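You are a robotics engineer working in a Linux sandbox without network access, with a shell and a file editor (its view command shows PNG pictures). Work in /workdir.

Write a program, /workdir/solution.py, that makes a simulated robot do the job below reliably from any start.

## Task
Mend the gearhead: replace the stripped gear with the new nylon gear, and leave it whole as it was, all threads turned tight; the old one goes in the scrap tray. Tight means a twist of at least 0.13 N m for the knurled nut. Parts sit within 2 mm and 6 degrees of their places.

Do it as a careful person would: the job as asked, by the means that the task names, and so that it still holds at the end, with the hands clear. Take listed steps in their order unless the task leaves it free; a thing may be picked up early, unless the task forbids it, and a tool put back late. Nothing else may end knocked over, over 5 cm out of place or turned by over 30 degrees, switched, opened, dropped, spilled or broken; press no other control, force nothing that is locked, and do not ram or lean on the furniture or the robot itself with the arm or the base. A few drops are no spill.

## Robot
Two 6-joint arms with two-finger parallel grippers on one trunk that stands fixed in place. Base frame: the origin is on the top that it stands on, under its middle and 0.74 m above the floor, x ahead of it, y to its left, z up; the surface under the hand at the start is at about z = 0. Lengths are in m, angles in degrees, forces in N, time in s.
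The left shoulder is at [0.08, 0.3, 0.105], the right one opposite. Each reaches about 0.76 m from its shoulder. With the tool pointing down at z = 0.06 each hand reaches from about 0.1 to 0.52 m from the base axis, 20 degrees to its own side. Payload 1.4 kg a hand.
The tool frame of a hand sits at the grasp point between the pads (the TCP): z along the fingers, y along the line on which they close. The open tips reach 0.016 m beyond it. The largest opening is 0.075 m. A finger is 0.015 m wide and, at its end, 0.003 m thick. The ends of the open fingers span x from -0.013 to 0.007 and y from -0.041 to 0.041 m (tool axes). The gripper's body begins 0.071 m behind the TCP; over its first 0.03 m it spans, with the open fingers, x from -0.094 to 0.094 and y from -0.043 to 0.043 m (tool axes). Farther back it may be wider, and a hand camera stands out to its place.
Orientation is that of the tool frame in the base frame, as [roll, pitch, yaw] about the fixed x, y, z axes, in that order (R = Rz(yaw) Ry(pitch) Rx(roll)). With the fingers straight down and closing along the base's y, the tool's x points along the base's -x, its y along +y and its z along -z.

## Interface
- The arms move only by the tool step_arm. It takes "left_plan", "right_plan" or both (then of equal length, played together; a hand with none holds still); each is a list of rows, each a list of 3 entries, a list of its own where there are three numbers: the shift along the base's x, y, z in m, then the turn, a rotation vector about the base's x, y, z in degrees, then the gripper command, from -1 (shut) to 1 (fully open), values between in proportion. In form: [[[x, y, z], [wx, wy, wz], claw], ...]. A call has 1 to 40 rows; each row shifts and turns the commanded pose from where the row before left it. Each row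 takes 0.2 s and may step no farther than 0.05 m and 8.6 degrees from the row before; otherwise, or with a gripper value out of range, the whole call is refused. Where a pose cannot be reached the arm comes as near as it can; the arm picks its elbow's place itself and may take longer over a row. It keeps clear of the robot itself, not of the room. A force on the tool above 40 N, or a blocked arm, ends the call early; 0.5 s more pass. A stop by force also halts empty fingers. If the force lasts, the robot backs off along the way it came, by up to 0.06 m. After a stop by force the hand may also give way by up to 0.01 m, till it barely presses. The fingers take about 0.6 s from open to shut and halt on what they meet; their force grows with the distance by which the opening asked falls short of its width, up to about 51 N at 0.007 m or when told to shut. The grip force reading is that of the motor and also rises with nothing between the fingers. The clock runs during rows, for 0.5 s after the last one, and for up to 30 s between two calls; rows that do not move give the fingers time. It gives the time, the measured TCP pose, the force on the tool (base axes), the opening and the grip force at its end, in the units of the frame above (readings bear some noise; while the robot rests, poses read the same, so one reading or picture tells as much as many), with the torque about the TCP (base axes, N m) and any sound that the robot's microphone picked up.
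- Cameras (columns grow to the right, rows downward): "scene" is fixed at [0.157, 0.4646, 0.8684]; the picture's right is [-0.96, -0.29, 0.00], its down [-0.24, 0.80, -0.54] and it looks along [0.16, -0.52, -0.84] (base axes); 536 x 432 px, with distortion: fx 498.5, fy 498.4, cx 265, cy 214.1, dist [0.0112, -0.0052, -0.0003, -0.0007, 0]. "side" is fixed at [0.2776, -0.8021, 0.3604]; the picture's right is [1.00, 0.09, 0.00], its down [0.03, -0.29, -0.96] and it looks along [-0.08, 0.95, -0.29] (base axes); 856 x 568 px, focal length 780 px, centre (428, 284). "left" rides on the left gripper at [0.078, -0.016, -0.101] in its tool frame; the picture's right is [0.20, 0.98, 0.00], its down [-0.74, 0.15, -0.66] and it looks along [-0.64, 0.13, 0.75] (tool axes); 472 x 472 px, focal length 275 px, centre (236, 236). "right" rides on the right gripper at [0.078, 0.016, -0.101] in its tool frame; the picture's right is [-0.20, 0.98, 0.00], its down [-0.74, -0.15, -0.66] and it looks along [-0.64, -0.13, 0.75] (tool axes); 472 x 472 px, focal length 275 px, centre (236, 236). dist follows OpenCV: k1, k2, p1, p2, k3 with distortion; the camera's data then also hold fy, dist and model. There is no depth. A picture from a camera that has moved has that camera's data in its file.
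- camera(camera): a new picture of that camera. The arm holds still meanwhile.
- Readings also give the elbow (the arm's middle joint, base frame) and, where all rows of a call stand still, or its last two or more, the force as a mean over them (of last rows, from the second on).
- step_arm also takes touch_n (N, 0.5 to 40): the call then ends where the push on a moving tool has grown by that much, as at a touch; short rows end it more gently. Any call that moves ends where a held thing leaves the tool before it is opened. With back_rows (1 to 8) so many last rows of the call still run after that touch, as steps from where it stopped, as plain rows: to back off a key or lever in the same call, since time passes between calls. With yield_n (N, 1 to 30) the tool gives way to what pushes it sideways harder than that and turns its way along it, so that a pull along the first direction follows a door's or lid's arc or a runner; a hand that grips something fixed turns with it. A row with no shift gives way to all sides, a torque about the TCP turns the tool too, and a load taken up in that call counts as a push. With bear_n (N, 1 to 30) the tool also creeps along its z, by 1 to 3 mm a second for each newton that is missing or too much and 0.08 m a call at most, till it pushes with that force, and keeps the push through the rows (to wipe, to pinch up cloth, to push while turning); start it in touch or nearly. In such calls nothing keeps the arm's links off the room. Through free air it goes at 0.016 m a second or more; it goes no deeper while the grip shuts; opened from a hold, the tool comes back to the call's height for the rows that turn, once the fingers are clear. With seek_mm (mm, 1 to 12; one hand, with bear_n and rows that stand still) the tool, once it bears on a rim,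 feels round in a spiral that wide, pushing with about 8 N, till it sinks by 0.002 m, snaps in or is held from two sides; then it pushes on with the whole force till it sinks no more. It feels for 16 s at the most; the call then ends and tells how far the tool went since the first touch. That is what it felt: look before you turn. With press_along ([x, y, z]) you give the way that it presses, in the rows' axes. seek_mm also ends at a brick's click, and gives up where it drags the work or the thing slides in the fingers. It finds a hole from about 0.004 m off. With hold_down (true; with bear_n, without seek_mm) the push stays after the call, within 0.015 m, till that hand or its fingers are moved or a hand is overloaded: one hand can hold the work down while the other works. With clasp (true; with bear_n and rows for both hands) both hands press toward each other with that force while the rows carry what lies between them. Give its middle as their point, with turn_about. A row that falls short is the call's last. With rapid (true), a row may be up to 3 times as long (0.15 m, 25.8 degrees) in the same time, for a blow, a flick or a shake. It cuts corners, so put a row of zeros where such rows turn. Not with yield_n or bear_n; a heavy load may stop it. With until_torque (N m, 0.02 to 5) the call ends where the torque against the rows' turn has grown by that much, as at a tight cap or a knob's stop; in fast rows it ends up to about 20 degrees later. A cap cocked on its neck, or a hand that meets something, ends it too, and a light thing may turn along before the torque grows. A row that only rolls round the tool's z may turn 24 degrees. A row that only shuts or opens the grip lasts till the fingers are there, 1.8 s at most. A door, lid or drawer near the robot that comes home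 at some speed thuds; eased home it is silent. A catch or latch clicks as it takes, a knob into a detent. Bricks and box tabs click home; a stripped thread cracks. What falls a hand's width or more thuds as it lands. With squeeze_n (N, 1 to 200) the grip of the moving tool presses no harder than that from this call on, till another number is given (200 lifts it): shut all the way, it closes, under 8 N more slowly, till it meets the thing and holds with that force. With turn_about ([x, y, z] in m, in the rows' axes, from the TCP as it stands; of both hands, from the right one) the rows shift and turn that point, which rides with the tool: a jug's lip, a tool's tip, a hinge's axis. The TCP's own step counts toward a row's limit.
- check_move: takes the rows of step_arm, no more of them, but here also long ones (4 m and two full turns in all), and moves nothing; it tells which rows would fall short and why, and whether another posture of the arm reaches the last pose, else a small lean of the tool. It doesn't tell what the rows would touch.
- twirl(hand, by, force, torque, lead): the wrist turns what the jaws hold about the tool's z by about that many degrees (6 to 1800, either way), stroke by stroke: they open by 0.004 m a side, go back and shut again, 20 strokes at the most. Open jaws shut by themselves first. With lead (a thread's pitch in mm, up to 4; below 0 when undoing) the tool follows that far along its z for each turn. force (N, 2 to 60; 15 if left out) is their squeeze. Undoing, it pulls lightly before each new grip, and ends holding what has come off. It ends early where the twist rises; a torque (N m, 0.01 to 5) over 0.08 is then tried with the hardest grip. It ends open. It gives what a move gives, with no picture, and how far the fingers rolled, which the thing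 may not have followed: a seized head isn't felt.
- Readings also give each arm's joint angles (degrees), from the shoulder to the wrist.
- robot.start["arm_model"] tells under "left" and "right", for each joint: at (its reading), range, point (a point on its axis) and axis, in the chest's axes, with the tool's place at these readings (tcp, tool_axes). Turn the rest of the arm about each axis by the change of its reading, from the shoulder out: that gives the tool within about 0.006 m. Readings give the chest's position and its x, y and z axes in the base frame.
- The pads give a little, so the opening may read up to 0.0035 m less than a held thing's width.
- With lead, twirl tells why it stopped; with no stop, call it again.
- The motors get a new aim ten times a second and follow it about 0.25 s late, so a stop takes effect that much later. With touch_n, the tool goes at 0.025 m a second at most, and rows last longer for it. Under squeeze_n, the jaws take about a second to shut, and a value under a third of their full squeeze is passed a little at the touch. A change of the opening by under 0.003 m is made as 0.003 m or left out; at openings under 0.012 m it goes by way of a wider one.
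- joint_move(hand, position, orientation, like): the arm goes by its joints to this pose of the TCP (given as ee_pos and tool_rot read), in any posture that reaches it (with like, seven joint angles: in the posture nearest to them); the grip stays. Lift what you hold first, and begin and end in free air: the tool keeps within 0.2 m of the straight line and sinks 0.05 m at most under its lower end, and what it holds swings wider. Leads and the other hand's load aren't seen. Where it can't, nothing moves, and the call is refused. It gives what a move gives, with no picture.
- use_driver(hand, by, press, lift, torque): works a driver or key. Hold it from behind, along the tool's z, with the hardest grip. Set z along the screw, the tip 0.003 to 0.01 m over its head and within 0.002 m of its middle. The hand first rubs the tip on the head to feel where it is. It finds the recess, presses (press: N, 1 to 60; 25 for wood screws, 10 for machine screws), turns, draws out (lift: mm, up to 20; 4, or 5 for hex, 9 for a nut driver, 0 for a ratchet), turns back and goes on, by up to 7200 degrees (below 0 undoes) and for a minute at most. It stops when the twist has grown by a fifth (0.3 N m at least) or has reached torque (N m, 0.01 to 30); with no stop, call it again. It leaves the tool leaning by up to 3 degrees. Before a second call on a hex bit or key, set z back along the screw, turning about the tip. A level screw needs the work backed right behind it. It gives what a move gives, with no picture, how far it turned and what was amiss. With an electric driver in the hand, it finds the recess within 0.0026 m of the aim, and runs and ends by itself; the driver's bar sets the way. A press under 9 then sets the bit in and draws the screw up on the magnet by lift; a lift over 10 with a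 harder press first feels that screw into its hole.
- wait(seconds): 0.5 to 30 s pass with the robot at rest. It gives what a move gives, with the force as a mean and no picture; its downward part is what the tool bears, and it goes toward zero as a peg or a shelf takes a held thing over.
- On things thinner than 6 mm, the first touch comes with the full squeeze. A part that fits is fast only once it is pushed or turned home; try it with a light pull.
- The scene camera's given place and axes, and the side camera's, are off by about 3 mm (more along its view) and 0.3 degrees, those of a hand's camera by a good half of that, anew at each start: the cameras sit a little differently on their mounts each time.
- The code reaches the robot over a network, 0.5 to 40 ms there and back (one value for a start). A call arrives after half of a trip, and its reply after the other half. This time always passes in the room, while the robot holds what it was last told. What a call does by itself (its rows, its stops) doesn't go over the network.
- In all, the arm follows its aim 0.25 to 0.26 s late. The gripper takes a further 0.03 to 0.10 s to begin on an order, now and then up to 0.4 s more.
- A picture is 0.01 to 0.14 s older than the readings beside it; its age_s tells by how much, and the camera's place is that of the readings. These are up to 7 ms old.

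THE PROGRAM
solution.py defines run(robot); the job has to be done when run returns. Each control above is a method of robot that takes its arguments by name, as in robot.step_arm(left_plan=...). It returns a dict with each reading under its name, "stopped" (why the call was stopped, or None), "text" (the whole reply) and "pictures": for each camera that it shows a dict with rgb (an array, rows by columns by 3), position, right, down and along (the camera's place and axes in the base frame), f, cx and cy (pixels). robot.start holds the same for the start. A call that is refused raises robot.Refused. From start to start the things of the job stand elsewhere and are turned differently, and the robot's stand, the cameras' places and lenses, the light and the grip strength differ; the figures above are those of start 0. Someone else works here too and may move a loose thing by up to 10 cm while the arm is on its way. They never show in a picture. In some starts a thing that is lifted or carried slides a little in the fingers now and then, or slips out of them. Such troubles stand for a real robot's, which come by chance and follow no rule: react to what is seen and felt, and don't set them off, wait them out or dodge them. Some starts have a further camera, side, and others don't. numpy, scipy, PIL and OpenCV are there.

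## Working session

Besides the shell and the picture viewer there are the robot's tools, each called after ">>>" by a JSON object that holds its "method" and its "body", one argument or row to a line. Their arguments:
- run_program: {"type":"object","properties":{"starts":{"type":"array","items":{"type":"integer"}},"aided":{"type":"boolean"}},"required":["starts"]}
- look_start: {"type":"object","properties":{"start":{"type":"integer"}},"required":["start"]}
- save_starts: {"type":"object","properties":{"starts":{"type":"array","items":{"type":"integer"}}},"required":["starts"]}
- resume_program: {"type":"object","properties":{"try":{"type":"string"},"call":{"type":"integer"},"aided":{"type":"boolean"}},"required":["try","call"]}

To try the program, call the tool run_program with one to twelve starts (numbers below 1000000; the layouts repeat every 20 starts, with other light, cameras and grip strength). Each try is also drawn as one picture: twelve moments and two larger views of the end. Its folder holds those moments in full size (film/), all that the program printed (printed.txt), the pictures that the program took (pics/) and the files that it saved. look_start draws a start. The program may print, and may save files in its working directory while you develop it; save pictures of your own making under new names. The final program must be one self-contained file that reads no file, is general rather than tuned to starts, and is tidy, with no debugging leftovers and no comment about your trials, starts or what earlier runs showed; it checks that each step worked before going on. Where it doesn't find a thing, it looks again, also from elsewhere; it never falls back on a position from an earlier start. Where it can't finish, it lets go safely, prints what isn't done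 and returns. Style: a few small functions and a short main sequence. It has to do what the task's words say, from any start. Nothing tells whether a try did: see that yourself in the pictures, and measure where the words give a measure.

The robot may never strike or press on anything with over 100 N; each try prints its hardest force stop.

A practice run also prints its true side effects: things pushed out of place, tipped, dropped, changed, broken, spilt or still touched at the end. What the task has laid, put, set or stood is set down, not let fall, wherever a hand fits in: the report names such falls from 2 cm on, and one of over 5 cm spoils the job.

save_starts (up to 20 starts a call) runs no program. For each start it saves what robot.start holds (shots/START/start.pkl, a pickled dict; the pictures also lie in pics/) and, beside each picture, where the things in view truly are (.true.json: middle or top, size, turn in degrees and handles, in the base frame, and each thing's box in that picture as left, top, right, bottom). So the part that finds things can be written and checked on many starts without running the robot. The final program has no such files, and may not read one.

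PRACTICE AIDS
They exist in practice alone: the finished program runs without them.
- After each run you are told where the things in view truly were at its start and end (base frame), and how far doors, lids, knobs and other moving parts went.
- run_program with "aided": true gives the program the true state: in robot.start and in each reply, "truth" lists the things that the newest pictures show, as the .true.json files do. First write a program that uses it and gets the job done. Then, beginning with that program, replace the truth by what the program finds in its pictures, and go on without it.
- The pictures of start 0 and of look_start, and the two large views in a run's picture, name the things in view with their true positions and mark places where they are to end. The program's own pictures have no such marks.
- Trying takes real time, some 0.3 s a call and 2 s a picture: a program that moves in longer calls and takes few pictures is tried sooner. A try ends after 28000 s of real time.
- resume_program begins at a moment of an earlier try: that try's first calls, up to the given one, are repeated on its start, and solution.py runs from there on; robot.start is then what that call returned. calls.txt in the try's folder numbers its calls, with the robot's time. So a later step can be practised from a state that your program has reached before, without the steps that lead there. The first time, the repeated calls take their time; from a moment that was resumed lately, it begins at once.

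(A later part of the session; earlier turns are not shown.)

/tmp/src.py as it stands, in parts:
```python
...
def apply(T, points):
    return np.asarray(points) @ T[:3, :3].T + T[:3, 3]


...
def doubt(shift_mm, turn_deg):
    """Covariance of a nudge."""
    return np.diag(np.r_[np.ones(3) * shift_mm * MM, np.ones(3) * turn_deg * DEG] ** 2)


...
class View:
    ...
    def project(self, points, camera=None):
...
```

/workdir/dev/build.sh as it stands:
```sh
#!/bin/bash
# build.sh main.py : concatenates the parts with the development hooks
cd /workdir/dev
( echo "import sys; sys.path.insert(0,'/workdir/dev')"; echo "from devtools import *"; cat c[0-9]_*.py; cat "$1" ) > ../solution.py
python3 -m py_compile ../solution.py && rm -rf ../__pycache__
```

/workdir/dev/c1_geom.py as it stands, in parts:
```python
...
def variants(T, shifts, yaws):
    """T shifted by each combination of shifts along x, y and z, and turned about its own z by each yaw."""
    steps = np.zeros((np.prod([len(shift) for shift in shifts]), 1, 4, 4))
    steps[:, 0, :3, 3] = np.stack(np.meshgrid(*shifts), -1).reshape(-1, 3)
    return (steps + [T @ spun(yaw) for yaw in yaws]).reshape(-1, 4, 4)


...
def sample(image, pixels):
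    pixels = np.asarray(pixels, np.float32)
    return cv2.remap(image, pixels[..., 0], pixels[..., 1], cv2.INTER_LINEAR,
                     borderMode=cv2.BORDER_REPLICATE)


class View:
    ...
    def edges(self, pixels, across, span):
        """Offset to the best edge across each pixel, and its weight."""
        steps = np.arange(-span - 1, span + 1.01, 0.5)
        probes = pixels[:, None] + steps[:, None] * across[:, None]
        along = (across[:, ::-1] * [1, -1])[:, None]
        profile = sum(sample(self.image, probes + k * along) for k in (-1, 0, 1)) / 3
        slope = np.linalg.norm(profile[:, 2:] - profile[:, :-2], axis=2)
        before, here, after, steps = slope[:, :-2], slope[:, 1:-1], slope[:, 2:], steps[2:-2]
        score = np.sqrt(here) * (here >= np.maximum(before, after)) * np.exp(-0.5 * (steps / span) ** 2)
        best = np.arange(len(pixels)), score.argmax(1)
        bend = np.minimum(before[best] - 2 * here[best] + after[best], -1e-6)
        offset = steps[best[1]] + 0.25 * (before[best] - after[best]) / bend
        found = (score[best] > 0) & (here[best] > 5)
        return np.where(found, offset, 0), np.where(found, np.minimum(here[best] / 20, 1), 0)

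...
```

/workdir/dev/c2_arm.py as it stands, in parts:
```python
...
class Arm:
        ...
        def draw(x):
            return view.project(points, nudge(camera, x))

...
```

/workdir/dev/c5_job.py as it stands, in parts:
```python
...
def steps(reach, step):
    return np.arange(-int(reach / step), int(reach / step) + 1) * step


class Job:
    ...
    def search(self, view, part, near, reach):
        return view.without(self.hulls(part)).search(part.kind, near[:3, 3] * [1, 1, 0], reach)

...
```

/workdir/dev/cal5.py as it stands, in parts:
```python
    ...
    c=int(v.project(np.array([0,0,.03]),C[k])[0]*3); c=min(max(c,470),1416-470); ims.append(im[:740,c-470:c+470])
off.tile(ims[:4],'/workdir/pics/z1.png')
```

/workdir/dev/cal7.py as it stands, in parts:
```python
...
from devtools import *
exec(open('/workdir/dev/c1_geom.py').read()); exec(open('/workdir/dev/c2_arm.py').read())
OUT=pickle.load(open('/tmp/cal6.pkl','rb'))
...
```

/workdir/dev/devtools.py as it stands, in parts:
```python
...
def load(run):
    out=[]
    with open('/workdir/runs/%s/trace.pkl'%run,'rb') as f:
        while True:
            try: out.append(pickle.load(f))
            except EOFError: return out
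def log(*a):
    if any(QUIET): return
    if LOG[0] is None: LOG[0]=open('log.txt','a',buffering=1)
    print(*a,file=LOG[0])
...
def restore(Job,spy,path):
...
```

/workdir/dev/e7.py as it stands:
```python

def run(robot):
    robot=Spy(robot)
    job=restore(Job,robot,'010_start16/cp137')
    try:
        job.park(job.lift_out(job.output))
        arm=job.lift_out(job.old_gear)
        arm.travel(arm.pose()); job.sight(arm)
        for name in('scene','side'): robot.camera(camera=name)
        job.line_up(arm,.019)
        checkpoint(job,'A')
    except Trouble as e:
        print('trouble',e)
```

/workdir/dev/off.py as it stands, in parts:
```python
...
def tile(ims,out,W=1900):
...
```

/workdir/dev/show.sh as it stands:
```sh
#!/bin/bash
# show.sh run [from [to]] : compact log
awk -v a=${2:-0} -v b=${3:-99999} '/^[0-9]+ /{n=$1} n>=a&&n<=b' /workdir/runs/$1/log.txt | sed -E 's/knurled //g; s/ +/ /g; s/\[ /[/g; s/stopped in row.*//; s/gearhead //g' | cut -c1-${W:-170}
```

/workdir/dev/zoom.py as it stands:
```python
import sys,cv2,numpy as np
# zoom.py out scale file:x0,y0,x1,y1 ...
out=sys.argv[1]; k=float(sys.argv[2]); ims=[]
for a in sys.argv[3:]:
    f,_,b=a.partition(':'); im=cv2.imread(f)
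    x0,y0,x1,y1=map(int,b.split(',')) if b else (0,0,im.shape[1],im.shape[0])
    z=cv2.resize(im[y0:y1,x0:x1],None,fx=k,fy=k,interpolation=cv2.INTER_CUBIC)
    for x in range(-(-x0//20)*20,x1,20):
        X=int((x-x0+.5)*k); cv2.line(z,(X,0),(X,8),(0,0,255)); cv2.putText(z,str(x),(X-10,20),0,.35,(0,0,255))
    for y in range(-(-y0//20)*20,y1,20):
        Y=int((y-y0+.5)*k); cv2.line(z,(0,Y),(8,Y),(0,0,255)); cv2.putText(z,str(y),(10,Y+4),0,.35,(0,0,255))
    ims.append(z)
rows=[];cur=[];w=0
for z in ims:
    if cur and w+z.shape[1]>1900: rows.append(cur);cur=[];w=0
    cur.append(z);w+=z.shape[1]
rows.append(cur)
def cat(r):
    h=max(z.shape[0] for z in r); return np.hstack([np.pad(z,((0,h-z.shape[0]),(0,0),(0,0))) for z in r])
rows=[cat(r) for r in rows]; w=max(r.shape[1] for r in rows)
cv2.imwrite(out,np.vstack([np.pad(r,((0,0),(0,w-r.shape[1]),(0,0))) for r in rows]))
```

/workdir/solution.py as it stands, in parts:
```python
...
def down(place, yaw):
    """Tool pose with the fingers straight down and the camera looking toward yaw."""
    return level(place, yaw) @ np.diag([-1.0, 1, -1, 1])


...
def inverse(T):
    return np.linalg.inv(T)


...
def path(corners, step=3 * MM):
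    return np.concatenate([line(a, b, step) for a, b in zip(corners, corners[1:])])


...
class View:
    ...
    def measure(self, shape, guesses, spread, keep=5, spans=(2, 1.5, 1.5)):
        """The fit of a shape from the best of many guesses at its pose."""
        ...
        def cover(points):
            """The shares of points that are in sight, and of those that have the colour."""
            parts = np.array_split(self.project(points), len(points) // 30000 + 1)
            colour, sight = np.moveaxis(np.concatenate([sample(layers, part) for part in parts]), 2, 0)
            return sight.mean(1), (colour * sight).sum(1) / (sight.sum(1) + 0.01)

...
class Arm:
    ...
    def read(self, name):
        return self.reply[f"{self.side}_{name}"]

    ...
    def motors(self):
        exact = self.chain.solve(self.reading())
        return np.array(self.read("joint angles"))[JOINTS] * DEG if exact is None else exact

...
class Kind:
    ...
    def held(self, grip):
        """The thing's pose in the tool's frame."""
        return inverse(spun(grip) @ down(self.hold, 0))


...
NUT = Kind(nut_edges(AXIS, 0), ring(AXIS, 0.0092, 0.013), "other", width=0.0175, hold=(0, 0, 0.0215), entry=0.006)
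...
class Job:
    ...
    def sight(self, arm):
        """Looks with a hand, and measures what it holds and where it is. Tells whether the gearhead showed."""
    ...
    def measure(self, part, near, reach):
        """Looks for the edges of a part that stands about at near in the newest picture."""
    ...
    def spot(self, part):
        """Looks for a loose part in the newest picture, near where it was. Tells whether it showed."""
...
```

```bash
cd /workdir; cat > dev/t2.py <<'E'
import sys,os,time; sys.path.insert(0,'/workdir/dev')
import devtools,numpy as np,pickle,off,cv2,glob
os.system('rm -rf /tmp/off; mkdir -p /tmp/off'); os.chdir('/tmp/off')
ns={}; exec(compile(open('/workdir/solution.py').read(),'sol','exec'),ns); globals().update({k:v for k,v in ns.items() if k[:2]!='__'})
tr=devtools.load('010_start16')
class R:
    start=tr[0][2]; k=0
    def camera(s,camera): return tr[R.k][2]
job=restore(Job,R(),'010_start16/cp137')
for k in (119,121,123,125,128,130,132,134,112,94):
    arm=job.arms[tr[k][1]['camera']=='left']; R.k=CNT[0]=k; arm.reply=tr[k-1][2]; arm.angles=arm.motors(); log(k)
    if k==112: arm.load=job.cover; job.cover.hold=inverse(down((0,0,.028),np.pi/2)); job.cover.pose=None
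    if k==94: arm.load=job.nuts[3]; arm.load.hold=NUT.held(0); job.cover.fitted=True; arm.load.pose=None
    t=time.time(); job.sight(arm); log('time %.2f'%(time.time()-t))
    if k in(119,121,132,134):
        for p in [job.new_gear,job.cover,*job.nuts[:2]]:
            t=time.time(); log(p.name,job.spot(p),'time %.2f'%(time.time()-t))
        for p in job.brass,job.old_gear,job.output:
            t=time.time(); job.measure(p,p.seat,.0008); log('time %.2f'%(time.time()-t))
E
python3 dev/t2.py; sed -E 's/ +/ /g' /tmp/off/log.txt | cut -c1-190
```

```text
119
 # locate share 0.85 n 327 [ 0.1 1.3 -0.7 2.5 -2.1 3.3]
 # at [ -3.44 2.31 128.2 ]
time 0.07
 # search new gear 0.02 0.9995002
 # new gear share 0.92 n 183 [-0.5 0.1 0.1 -0.2 -0.8 -7.5] [ 368.07 -209.616 0.07 ] -70.42826811264779
new gear True time 0.66
 # search cover 0.02 0
 # search cover 0.13 0.11097239
cover False time 0.04
 # search nut 0.02 0.9993754
 # nut share 1.00 n 37 [-0. -0.1 -0. 0. -0. 0. ] [346.739 -95.361 -0.004] -117.95182005733508
nut True time 0.05
 # search nut 0.02 0.9993754
 # nut share 0.73 n 27 [ 0.6 -0.1 0. 0. 0.1 0. ] [187.283 -88.433 0.014] -75.38150484129234
nut True time 0.05
 # brass gear share 0.74 n 148 [ 0.1 0.1 0. -0.1 0.1 -3.5] [268.238 -66.027 24.52 ] -0.44252203851116223
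time 0.08
 # stripped gear share 0.78 n 155 [ 0.1 0.1 -0. -0.1 0.1 -3.6] [268.137 -95.027 31.489] -0.4526359365254076
time 0.07
 # output gear share 0.85 n 128 [-0.6 0. -0.1 -0.2 0.1 -2.5] [ 267.988 -125.473 24.418] -0.3872499144658304
time 0.04
121
 # locate share 0.89 n 301 [-1.8 -0.4 0.2 -1.4 2.8 6.1]
 # at [ -4.47 -26.65 107.15]
time 0.05
 # search new gear 0.02 0.9995002
 # new gear share 0.90 n 179 [ 0.1 -0.2 0.1 -0.4 -0.3 2.8] [ 367.867 -208.757 0.104] -70.2660924690497
new gear True time 0.39
 # search cover 0.02 0.16638933
 # search cover 0.13 0.22177863
cover False time 0.04
 # search nut 0.02 0.9993754
 # nut share 1.00 n 35 [ 0.2 -0.1 0. 0. -0.1 0. ] [346.577 -95.143 0.04 ] -117.95181995705937
nut True time 0.05
 # search nut 0.02 0.9990917
 # nut share 0.90 n 19 [ 0. 0.3 0. -0. 0. 0. ] [187.695 -88.968 0.007] -75.38150477044003
nut True time 0.05
 # brass gear share 0.82 n 164 [ 0.1 -0.1 -0.1 0. 0.2 0.9] [268.231 -66.135 24.396] -0.1948634632616524
time 0.08
 # stripped gear share 0.76 n 152 [ 0.1 0. -0.1 0.2 0.1 1.8] [268.16 -95.067 31.42 ] -0.14217086303618873
time 0.11
 # output gear share 0.79 n 119 [ 0.1 0.7 -0.1 0. 0.4 0.5] [ 268.033 -125.53 24.426] -0.2130152460305936
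time 0.05
123
 # locate share 0.89 n 316 [ 0.4 -1.6 -0.1 -1.7 0.4 -9.9]
 # at [ -3.39 1.08 107.55]
time 0.06
125
 # locate share 0.88 n 346 [-0.2 -0. -0.2 1.8 -1.6 8. ]
 # at [ -3.76 33.19 106.36]
time 0.06
128
 # locate share 0.85 n 250 [-1.2 -0.1 0. -1.4 -3.3 -2.3]
 # at [ -2.87 -16.98 124.98]
time 0.05
130
 # locate share 0.88 n 266 [ 0.3 0.5 -0.1 0.6 -0.5 -0. ]
 # at [ 3.14 -33.77 101.31]
time 0.05
132
 # locate share 0.81 n 311 [-0.5 0.4 0. 0.5 -0.4 -1.8]
 # at [ -3.23 0.48 100.55]
time 0.06
 # search new gear 0.02 0.9995002
 # new gear share 0.90 n 180 [ 0.2 0.3 0.1 -0.3 -0.6 -1.7] [ 367.38 -209.086 0.132] -70.36315510270472
new gear True time 0.65
 # search cover 0.02 0
 # search cover 0.13 0
cover False time 0.02
 # search nut 0.02 0.9993754
 # nut share 1.00 n 37 [-0.1 0.4 0. 0. -0.1 0. ] [346.523 -95.456 0.008] -117.9518198670717
nut True time 0.04
 # search nut 0.02 0.9993754
 # nut share 0.77 n 27 [0.3 0.3 0. 0. 0. 0. ] [187.531 -89.1 0.028] -75.3815047093644
nut True time 0.05
 # brass gear share 0.66 n 131 [ 0.2 0.3 0. -0.1 0.3 -0.5] [268.315 -66.456 24.513] -0.26994140029729163
time 0.07
 # stripped gear share 0.78 n 156 [ 0.1 0.2 0. 0.1 0.2 -3.2] [268.139 -95.539 31.524] -0.42447245637824865
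time 0.07
 # output gear share 0.75 n 113 [ 0.1 -0.5 -0. 0.2 0.3 29. ] [ 267.96 -125.941 24.471] -0.5806683466401636
time 0.04
134
 # locate share 0.85 n 338 [-0.2 -0.2 -0.2 -1.1 -0.6 4.5]
 # at [ 1.07 30.43 101.14]
time 0.06
 # search new gear 0.02 0
 # search new gear 0.13 0.5390343
new gear False time 0.02
 # search cover 0.02 0.99944854
 # cover share 0.20 n 20 [ 0.2 0.4 -0.1 0.1 -0. -1.5] [118.625 -94.159 -0.076] 173.91391189059422
 # search cover 0.13 0.99873984
 # cover share 0.20 n 20 [ 0. -0.3 0. 0. 0. -1.6] [118.914 -92.227 0.021] 174.90697925547832
cover False time 0.21
 # search nut 0.02 0.9993754
 # nut share 0.65 n 24 [-0. 0.3 -0. -0.1 -0. 0. ] [346.196 -95.058 -0.012] -117.95181993033879
 # search nut 0.13 0.9993754
 # nut share 0.65 n 24 [ 0.2 0. 0. -0. 0. 0. ] [346.309 -94.712 0.02 ] -117.95181982116704
nut False time 0.11
 # search nut 0.02 0.9993754
 # nut share 0.70 n 26 [ 0.2 0. 0. -0. 0.1 0. ] [187.493 -88.193 0.006] -75.3815046263093
nut True time 0.04
 # brass gear share 0.73 n 147 [-0. -0.2 0.1 -0. -0.1 -2.6] [268.116 -66.317 24.556] -0.39432690468411713
time 0.08
 # stripped gear share 0.76 n 151 [-0. 0.7 -0. 0.1 0. -3.5] [267.987 -95.086 31.479] -28.44187733452166
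time 0.08
 # output gear share 0.82 n 123 [-0.1 -0. 0. -0.1 0. 0.2] [ 267.821 -125.497 24.55 ] -0.23044297269663036
time 0.05
112
 # hold share 0.99 n 125 [ 0. -0. -0.6 -1.1 -0.2 4.8] [ 0.642 -0.005 27.42 ] [ 0.014 -0.064]
 # locate share 0.82 n 23 [ 0.1 -0. -0. 0. -0.1 0.4]
 # at [ -0.95 4.05 111.27]
time 0.09
94
 # hold share 0.78 n 18 [-0.1 0. 0. 0.3 0.5 0. ] [ 1.746 0.033 19.54 ] [-0.03 0.017]
 # locate share 0.97 n 126 [-0.1 -0.4 -0.1 -2.1 2. -0.1]
 # at [ 74.64 50.46 127.02]
time 0.10
```

```bash
cd /workdir; cat >> dev/t2.py <<'E'
ims=[]
for k in (119,132,134,121):
    arm=job.arms[tr[k][1]['camera']=='left']; R.k=CNT[0]=k; arm.reply=tr[k-1][2]; arm.angles=arm.motors(); arm.load=None; job.cover.fitted=False; job.sight(arm)
    for p in job.nuts[:3]:
        v=job.view; c=v.project(apply(p.pose,[0,0,.013])).round().astype(int)
        if not(25<c[0]<447 and 25<c[1]<447): continue
        sc,f=job.search(v,p,p.pose,.015)
        if f is None: continue
        fit=v.measure(NUT.shape,variants(f,(steps(.003,.0007),steps(.003,.0007),[0]),[0]),doubt([2,2,.7],[.3,.3,.01]))
        im=off.draw(v,apply(fit.pose,NUT.shape.pairs[:,0]),(c[0]-25,c[1]-25,c[0]+25,c[1]+25),9); cv2.putText(im,'%d %.2f'%(k,fit.share),(5,20),0,.6,(0,0,255)); ims.append(im)
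off.tile(ims,'/workdir/pics/z1.png')
E
python3 dev/t2.py
```

```text
(no output)
```

View /workdir/pics/z1.png

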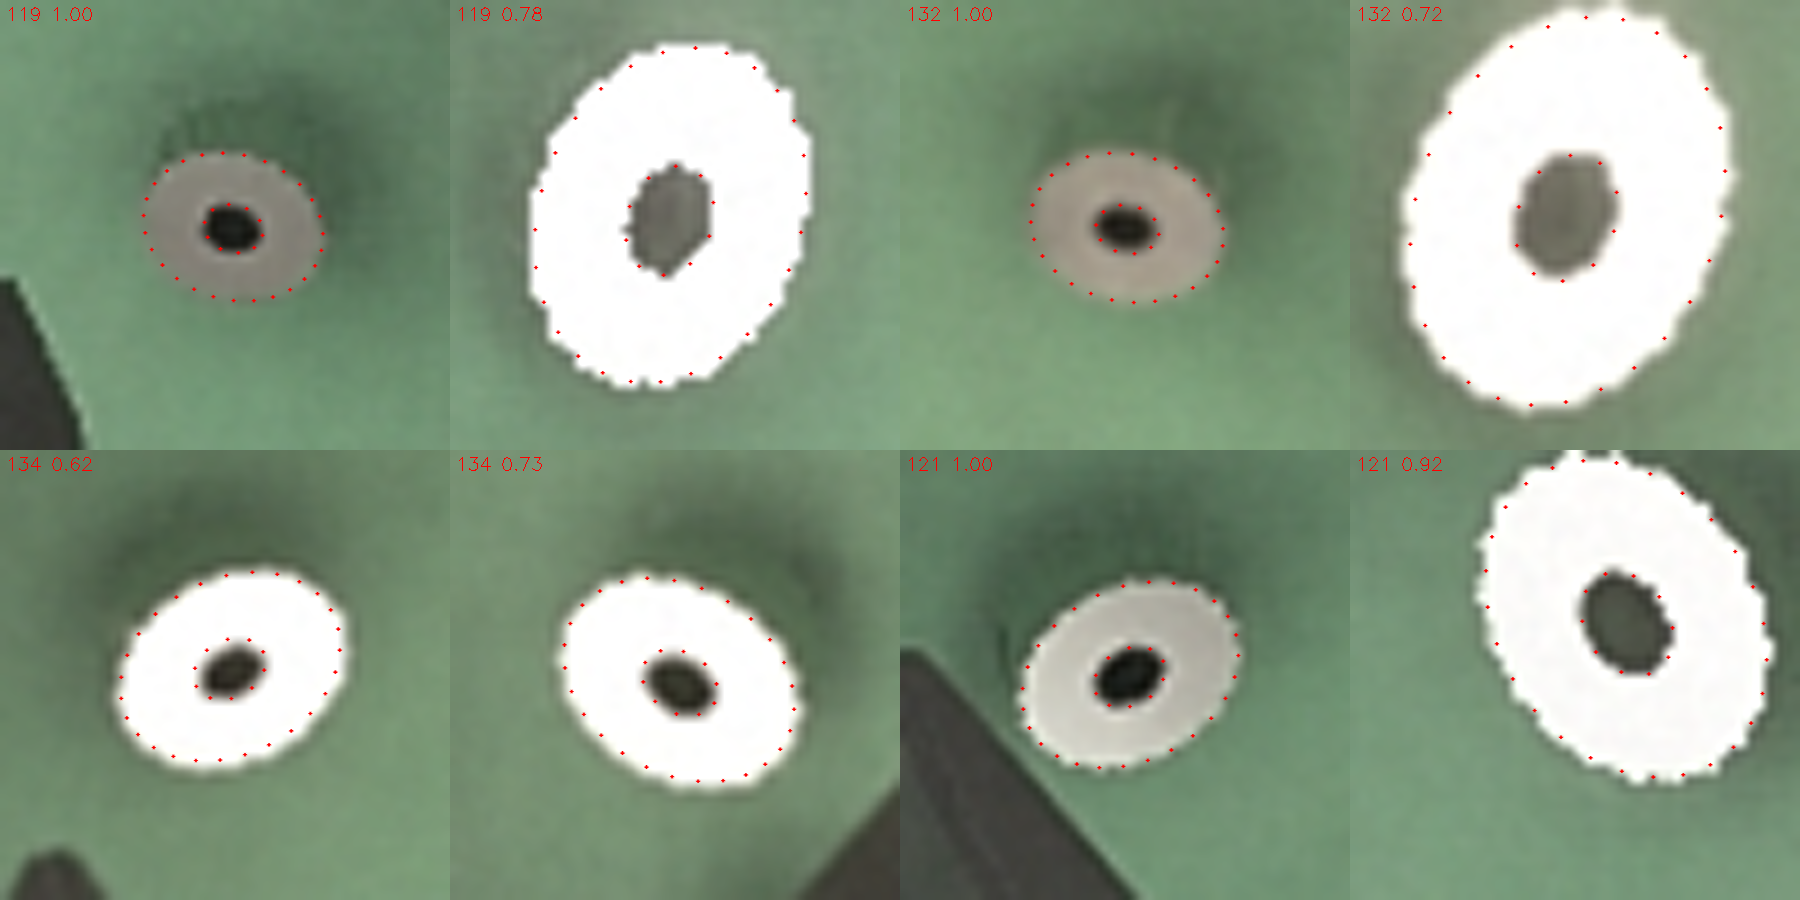

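```bash
cd /workdir/dev; cat > ed.py <<'E'
def sub(f,a,b):
    s=open(f).read(); assert s.count(a)==1,(f,a,s.count(a)); open(f,'w').write(s.replace(a,b))
def cut(f,a,b,new):
    s=open(f).read(); i=s.index(a); j=s.index(b,i) if b else len(s); open(f,'w').write(s[:i]+new+s[j:])
E
python3 - <<'E'
from ed import *
sub('c1_geom.py','''        found = (score[best] > 0)''','''        # What is too bright for the camera looks larger than it is.
        glare = [sample(self.image, (pixels + (offset + side)[:, None] * across)[None])[0].min(1) > 246 for side in (-2, 2)]
        offset += 0.5 * (1.0 * glare[1] - glare[0])
        found = (score[best] > 0)''')
E
./build.sh e7.py; cd ..; python3 dev/t2.py; sed -E 's/ +/ /g' /tmp/off/log.txt | grep "nut share\|locate\|gear share\|hold" | cut -c1-40 | tr '\n' ';'
```

```text
 # locate share 0.85 n 324 [ 0.1 1.3 -0.; # new gear share 0.92 n 184 [ 0.2 0.2 0; # nut share 1.00 n 37 [-0.1 -0.1 -0. 0.; # nut share 1.00 n 37 [ 0. -0.3 0. 0.1 ; # brass gear share 0.74 n 149 [ 0.1 0.1; # stripped gear share 0.78 n 155 [ 0.1 ; # output gear share 0.85 n 128 [-0.6 0.; # locate share 0.89 n 301 [-1.8 -0.4 0.; # new gear share 0.90 n 179 [ 0.1 -0.3 ; # nut share 1.00 n 35 [ 0.2 -0.1 0. 0. ; # nut share 0.95 n 19 [-0.2 0.4 -0. -0.; # brass gear share 0.83 n 167 [ 0.1 -0.; # stripped gear share 0.77 n 153 [ 0.1 ; # output gear share 0.79 n 119 [ 0.1 0.; # locate share 0.80 n 286 [ 0.5 -1.6 -0; # locate share 0.88 n 347 [-0.2 0. -0.3; # locate share 0.85 n 249 [-1.3 -0.1 0.; # locate share 0.89 n 272 [ 0.4 0.5 -0.; # locate share 0.79 n 303 [-0.5 0.5 -0.; # new gear share 0.91 n 182 [-0.4 0.3 0; # nut share 0.97 n 36 [-0.7 -0.2 -0.1 0; # nut share 1.00 n 35 [-0.3 0.2 0.1 0. ; # brass gear share 0.64 n 128 [-0.5 0.4; # stripped gear share 0.78 n 156 [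 0.1 ; # output gear share 0.75 n 113 [ 0.1 -0; # locate share 0.81 n 321 [-0.4 -0.2 -0; # new gear share 0.19 n 18 [-0.3 -0.5 0; # nut share 1.00 n 37 [ 0.1 -0.2 0. 0. ; # nut share 1.00 n 37 [ 0.1 0.1 -0. 0. ; # brass gear share 0.73 n 147 [-0.2 0.4; # stripped gear share 0.74 n 149 [-0.2 ; # output gear share 0.83 n 125 [ 0.5 -0; # hold share 0.99 n 125 [ 0. -0. -0.6 -; # locate share 0.82 n 23 [-0. -0. 0. -0; # hold share 0.78 n 18 [-0.1 0. 0. 0.3 ; # locate share 0.91 n 118 [-0. -0.2 -0.; # locate share 0.86 n 328 [ 0.2 0.6 -0.; # locate share 0.80 n 305 [-0.4 0.5 -0.; # locate share 0.82 n 323 [-0.4 0. -0. ; # locate share 0.89 n 300 [-1.4 -0.6 0.;
```

>>> {"method": "resume_program", "body": {
  "try": "010_start16",
  "call": 137,
  "aided": true
}}

```text
start 16: the program ran to its end; ended at 387 s after 32 calls; force stops 0; side effects: gh worn is still touched; picture: runs/011_start16/film.png
truly, at the start (base frame, m): gearhead cover middle [0.27, -0.08, 0.041], turned -90.0 degrees; new nylon gear middle [0.37, -0.193, 0.008], turned 20.0 degrees; output gear middle [0.27, -0.11, 0.051], turned -90.0 degrees; knurled nut middle [0.25, -0.021, 0.06], turned -90.0 degrees; knurled nut middle [0.29, -0.021, 0.06], turned -90.0 degrees; knurled nut middle [0.25, -0.139, 0.06], turned -90.0 degrees; knurled nut middle [0.289, -0.139, 0.06], turned -90.0 degrees; scrap top [0.216, 0.151, 0.004], turned -65.0 degrees; parts tray middle [0.34, -0.41, 0.01], turned -90.0 degrees; gearhead leaflet middle [0.556, -0.156, 0.133], turned -87.0 degrees; scrap tray middle [0.216, 0.151, 0.018], turned -65.0 degrees; taped stock carton middle [0.645, -0.53, 0.055], turned -94.0 degrees
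truly, at the end (base frame, m): gearhead cover middle [0.114, -0.077, 0.017], turned -89.0 degrees; brass gear middle [0.27, -0.051, 0.031], turned -90.0 degrees; new nylon gear middle [0.37, -0.193, 0.008], turned 20.0 degrees; output gear middle [0.383, -0.128, 0.026], turned -150.0 degrees; knurled nut middle [0.189, -0.112, 0.007], turned 83.0 degrees; knurled nut middle [0.345, -0.031, 0.007], turned 57.0 degrees; knurled nut middle [0.349, -0.079, 0.007], turned 71.0 degrees; knurled nut middle [0.189, -0.073, 0.007], turned 114.0 degrees; stripped gear middle [0.27, -0.08, 0.059], turned -90.0 degrees; scrap top [0.216, 0.151, 0.004], turned -65.0 degrees; scrap tray middle [0.216, 0.151, 0.018], turned -65.0 degrees; gearhead leaflet middle [0.556, -0.156, 0.133], turned -87.0 degrees; parts tray middle [0.34, -0.41, 0.01], turned -90.0 degrees
```

```bash
cd /workdir; dev/show.sh 011_start16; ls runs/011_start16/fits; cat > dev/fits.py <<'E'
import sys,glob,cv2; sys.path.insert(0,'/workdir/dev')
import off
# fits.py run scale names...
run,k=sys.argv[1],float(sys.argv[2])
off.tile([cv2.resize(cv2.imread(f),None,fx=k,fy=k,interpolation=cv2.INTER_AREA) for n in sys.argv[3:] for f in sorted(glob.glob('/workdir/runs/%s/fits/%s*'%(run,n)))],'/workdir/pics/z1.png')
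E
```

```text
138 step r n7 d[7.9 199.5 -1.4] w[1.5 -0.4 98.3] g25.5 -> t362/926 [266. -111. 126.1] F [-1.8, -2.1, -1.3] Mz -0.06 o25.7 gf0 
139 camera right
 # locate share 0.68 n 224 [-1. 1.1 -0.2 0.7 0.3 1.6]
 # at [-4.71 -27.56 127.37]
140 step r n1 d[1. -1.3 -33.3] w[-0. -0. -0.1] g25.5 -> t362/929 [266.8 -112.4 94.8] F [-0.2, 1.0, 0.3] Mz -0.03 o25.7 gf0 
141 camera right
 # locate share 0.69 n 212 [0.1 -0. 0.1 -0.6 0.5 1.1]
 # at [-5.25 -28.9 96.24]
142 step r n2 d[-0. 0. -21.] w[0. -0. -0.1] g25.5 -> t363/932 [267.2 -111.4 75. ] F [-0.1, -0.2, 0.7] Mz 0.01 o25.7 gf0 
143 step r n1 d[3.4 -1.4 -7.5] w[-0. -0. -0.6] g25.5 -> t364/933 [270.9 -112.2 67.5] F [0.5, 0.7, 0.9] Mz 0.02 o25.7 gf0 
144 step r n1 d[0.8 -0.9 -1.8] w[-0.1 0. -0.3] g25.5 -> t365/934 [271.1 -113.5 65.6] F [0.5, -0.1, 0.4] Mz -0.03 o25.7 gf0 
145 step r n2 d[0. 0. 0.] w[0. 0. 0.] g0.0 -> t366/937 [270.8 -113.9 65. ] F [-0.83, -0.69, 0.11] Mz -0.05 o8.8 gf53 
146 step r n6 d[0.1 0.1 25. ] w[0. 0. -0.] g0.0 -> t368/941 [272.2 -112.9 84.3] F [0.0, 0.4, -1.3] Mz 0.0 o8.8 gf53 
 truth: output gear [272, -108, 69] t0 y-90
147 step r n11 d[107.2 -15.6 39.4] w[-1.4 0. -59. ] g0.0 -> t370/948 [381.1 -128.3 126.7] F [3.2, 2.4, 1.0] Mz 0.01 o8.8 gf53 
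 truth: output gear [381, -125, 111] t1 y-148
148 camera right
 # hold share 0.81 n 91 [-0.5 0. 0.5 0.1 9.6 -2.1] [-0.396 0.022 41.01 ] [-0.645 0.011]
 # locate share 0.89 n 101 [-0.1 -0.6 -0. -1.5 2.3 3.8]
 # at [110.17 -44.61 127.13]
 # spot [380. -144. 0.] 0.01 0 109
149 step r n3 d[-0.6 -0.2 -71.8] w[0.4 -0.6 -0.3] g0.0 -> t372/952 [379.9 -129.2 54.3] F [1.6, 0.6, -0.1] Mz 0.01 o8.8 gf53 
 truth: output gear [380, -126, 39] t1 y-149
150 step r n5 d[3.1 -2.6 -17.9] w[0.2 -0.2 -1.4] g0.0 -> t373/956 [382.2 -131.5 41.3] F [0.0, 0.4, 3.3] Mz -0.01 o8.8 gf53 
 truth: output gear [383, -128, 26] t1 y-150
 # set down 0.93
151 step r n1 d[-2.2 1.9 2.7] w[-0. -0. 0.7] g0.0 -> t374/958 [381. -130.5 41.8] F [2.6, 0.7, -0.1] Mz -0.01 o8.8 gf53 
 truth: output gear [382, -128, 26] t1 y-150
152 step r n1 d[0. 0. 0.] w[0. 0. 0.] g17.5 -> t375/960 [381. -130.4 41.6] F [0.78, 0.18, 0.17] Mz 0.0 o17.8 gf0 
 truth: output gear [383, -128, 26] t0 y-150
153 step r n7 d[-111. 49.3 86.9] w[0.1 0.5 45.6] g37.5 -> t377/963 [268. -81.4 126.6] F [1.7, 1.4, 1.1] Mz -0.03 o37.8 gf0 
154 camera right
 # locate share 0.88 n 285 [-0.4 0.4 -0.3 -0.9 0.6 0.6]
 # at [-3.76 2.39 126.95]
155 step r n2 d[0.4 -0.4 -45.2] w[0.1 -0. -0. ] g37.5 -> t378/966 [267.2 -81.1 83.6] F [1.6, 1.9, 1.6] Mz 0.01 o37.8 gf0 
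156 camera right
 # locate share 0.66 n 204 [0.7 0.4 -0.2 3. -3.2 -0.6]
 # at [-4.13 2.76 84.3 ]
157 step r n2 d[-1.2 -0.7 -21.1] w[-0.2 0.2 0. ] g37.5 -> t379/969 [266.9 -82.5 63.5] F [0.3, 0.5, 2.0] Mz 0.01 o37.8 gf0 
158 step r n1 d[3.6 -0.9 -7.3] w[-0.1 0.1 -0.3] g37.5 -> t380/970 [271. -83.5 55.6] F [-1.8, -1.1, -1.1] Mz -0.04 o37.8 gf0 
159 step r n1 d[0.7 -0.4 -1.4] w[0.1 -0.1 -0.3] g37.5 -> t381/972 [272.1 -83.3 54.5] F [-0.4, 0.9, 1.5] Mz -0.02 o37.8 gf0 
160 step r n2 d[0. 0. 0.] w[0. 0. 0.] g0.0 -> t382/975 [271.6 -83.7 53.8] F [-0.01, 0.74, 1.03] Mz -0.01 o18.9 gf52 
 truth: stripped gear [270, -80, 39] t0 y-90
161 step r n5 d[0.1 0.1 24. ] w[0. 0. -0.] g0.0 -> t383/978 [271.3 -83.1 74.6] F [-1.2, -1.8, -0.9] Mz 0.05 o18.9 gf52 
 truth: stripped gear [271, -79, 59] t0 y-90
162 step r n4 d[-3.7 2.7 51.2] w[-0.1 0.2 0.9] g0.0 -> t385/981 [269.8 -81.1 124.8] F [-0.3, -0.52, -0.95] Mz 0.02 o18.9 gf53 
 truth: stripped gear [270, -77, 110] t1 y-90
163 camera right
 # hold share 0.84 n 125 [0. -0.1 -0.1 -0.6 -0.6 -1. ] [-0.962 -0.135 23.574] [-0.056 -0.08 ]
 # locate share 0.85 n 226 [-0.2 -0.4 0.2 -2.7 1. -0.2]
 # at [-1.23 2.61 125.28]
164 camera scene
165 camera side
166 step r n2 d[-0.7 -1.6 -46.9] w[0.3 -0.4 0. ] g0.0 -> t386/988 [267.7 -81.9 79.9] F [3.0, -0.1, 1.6] Mz -0.01 o18.9 gf53 
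 truth: stripped gear [267, -79, 65] t0 y-90
167 step r n1 d[2.6 -1.2 -4.9] w[0.2 -0.2 -0.4] g0.0 -> t386/990 [269.5 -83.1 75.7] F [0.2, 0.5, 0.4] Mz 0.0 o18.9 gf53 
 truth: stripped gear [268, -79, 61] t0 y-90
168 step r n1 d[1.8 -0.8 -1.8] w[0.1 -0.1 -0.4] g0.0 -> t387/992 [271.5 -84.4 74. ] F [-0.7, 0.0, 0.2] Mz 0.0 o18.9 gf53 
 truth: stripped gear [270, -80, 59] t0 y-90
169 camera right
 # hold share 0.88 n 130 [0. -0. -0. 0. -0.6 -0.4] [-0.955 -0.148 23.559] [-0.024 -0.078]
 # locate share 0.72 n 195 [0.4 0. 0.1 0.7 -1.1 -0.2]
 # at [-0.49 -0.27 74.91]
 # miss [-0.04 0.08 19.86 2.92 -1.4 1.81]
=== checkpoint A after call 169
139_locate.jpg
141_locate.jpg
148_hold.jpg
148_locate.jpg
154_locate.jpg
156_locate.jpg
163_hold.jpg
163_locate.jpg
169_hold.jpg
169_locate.jpg
```

```bash
cd /workdir; python3 dev/fits.py 011_start16 .66 141 148_hold 156 163_hold 163_loc 169_loc; python3 dev/zoom.py pics/z2.png 5 runs/011_start16/pics/$(ls runs/011_start16/pics | grep side.png | tail -1):370,330,600,470
```

```text
(no output)
```

View /workdir/pics/z1.png

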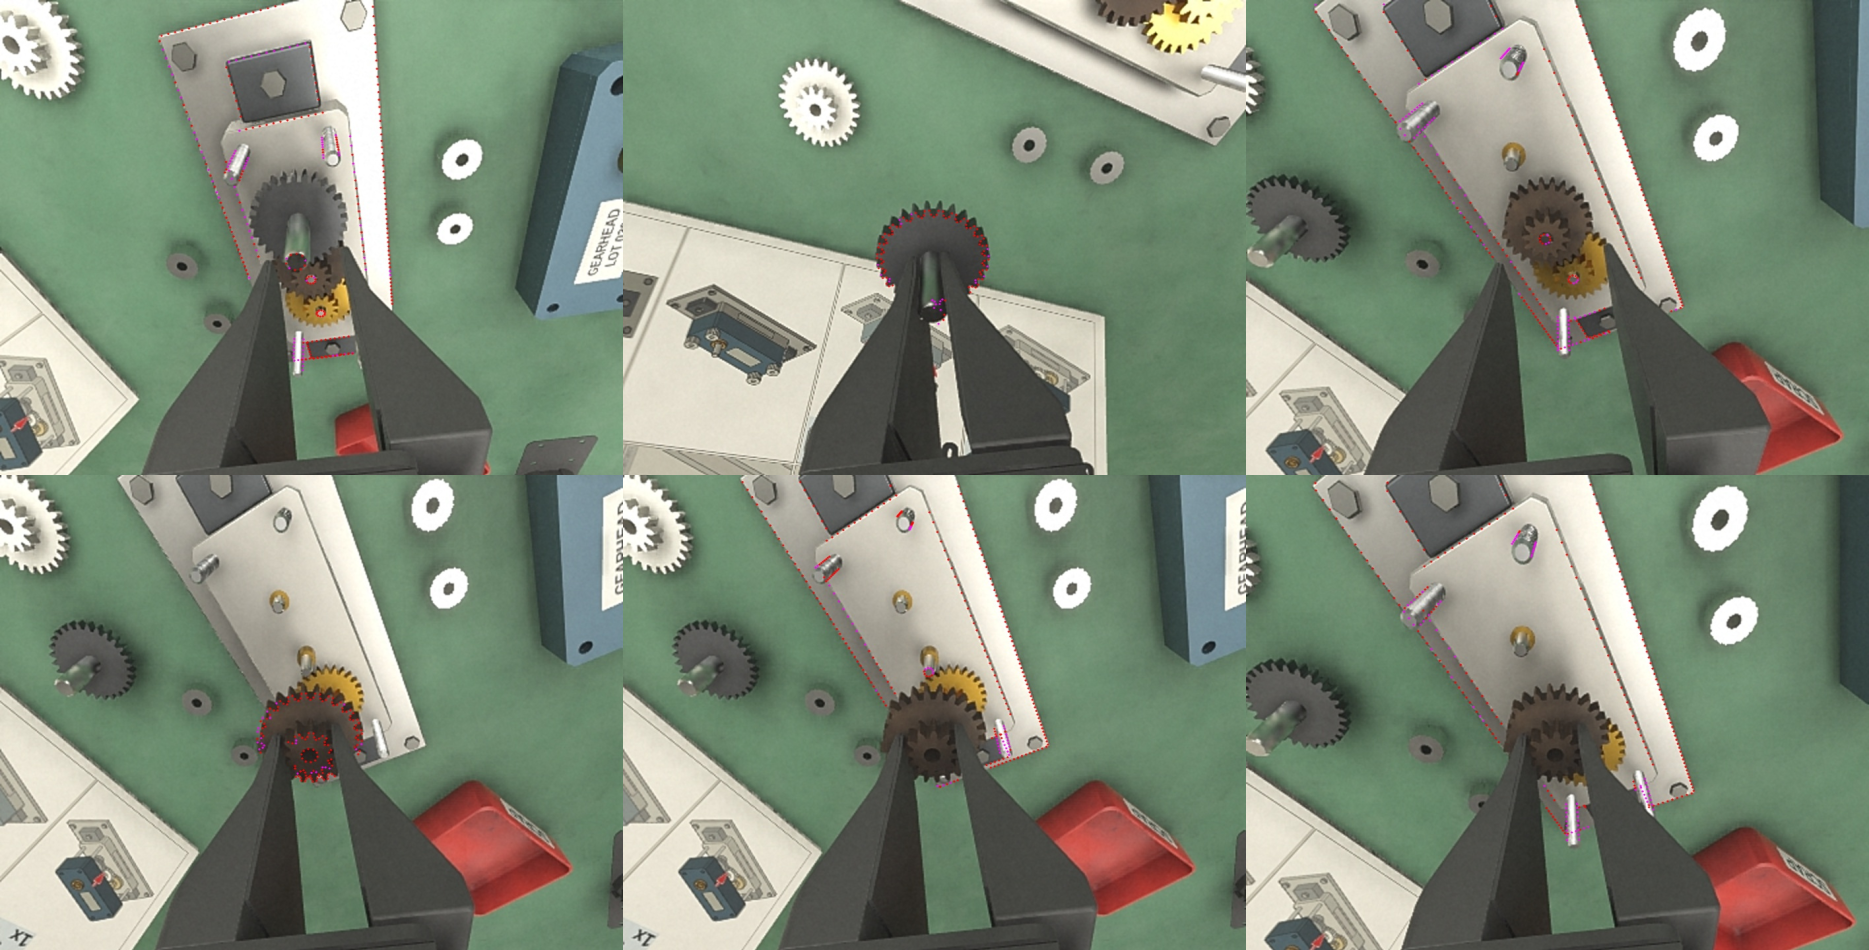

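View /workdir/pics/z2.png

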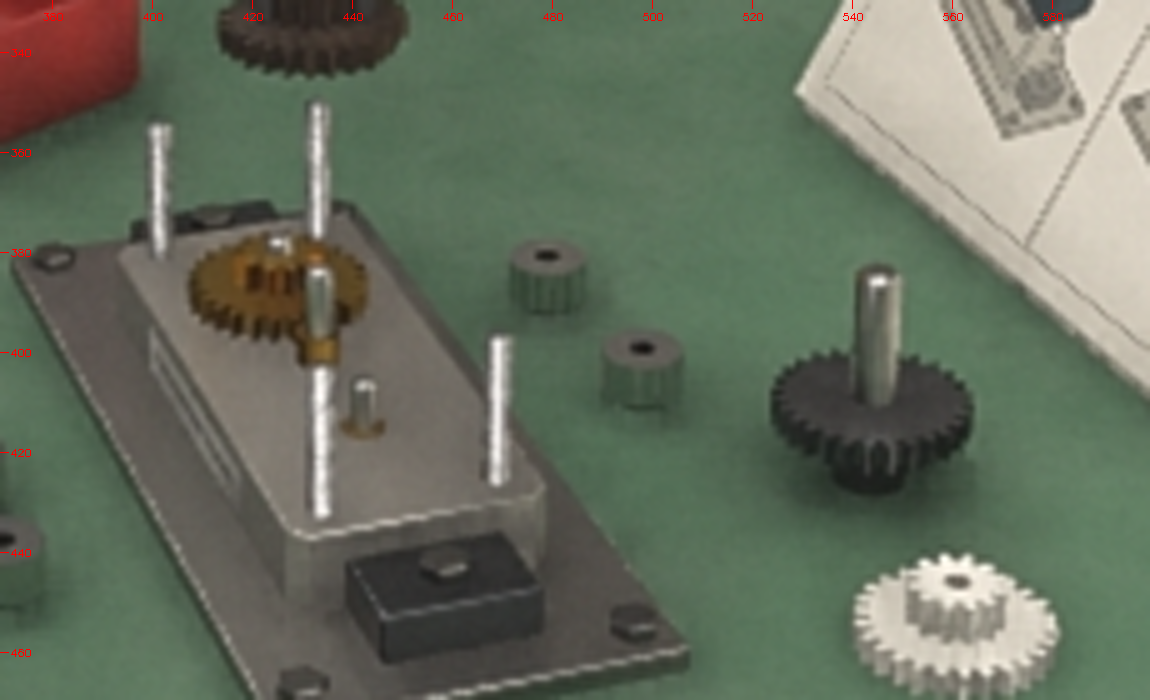

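```bash
cd /workdir; python3 dev/zoom.py pics/z1.png 2.4 runs/011_start16/fits/169_locate.jpg:180,0,560,330 runs/011_start16/fits/141_locate.jpg:220,30,620,400 runs/011_start16/fits/169_locate.jpg:400,330,720,600 runs/011_start16/fits/163_locate.jpg:260,20,660,400
```

```text
(no output)
```

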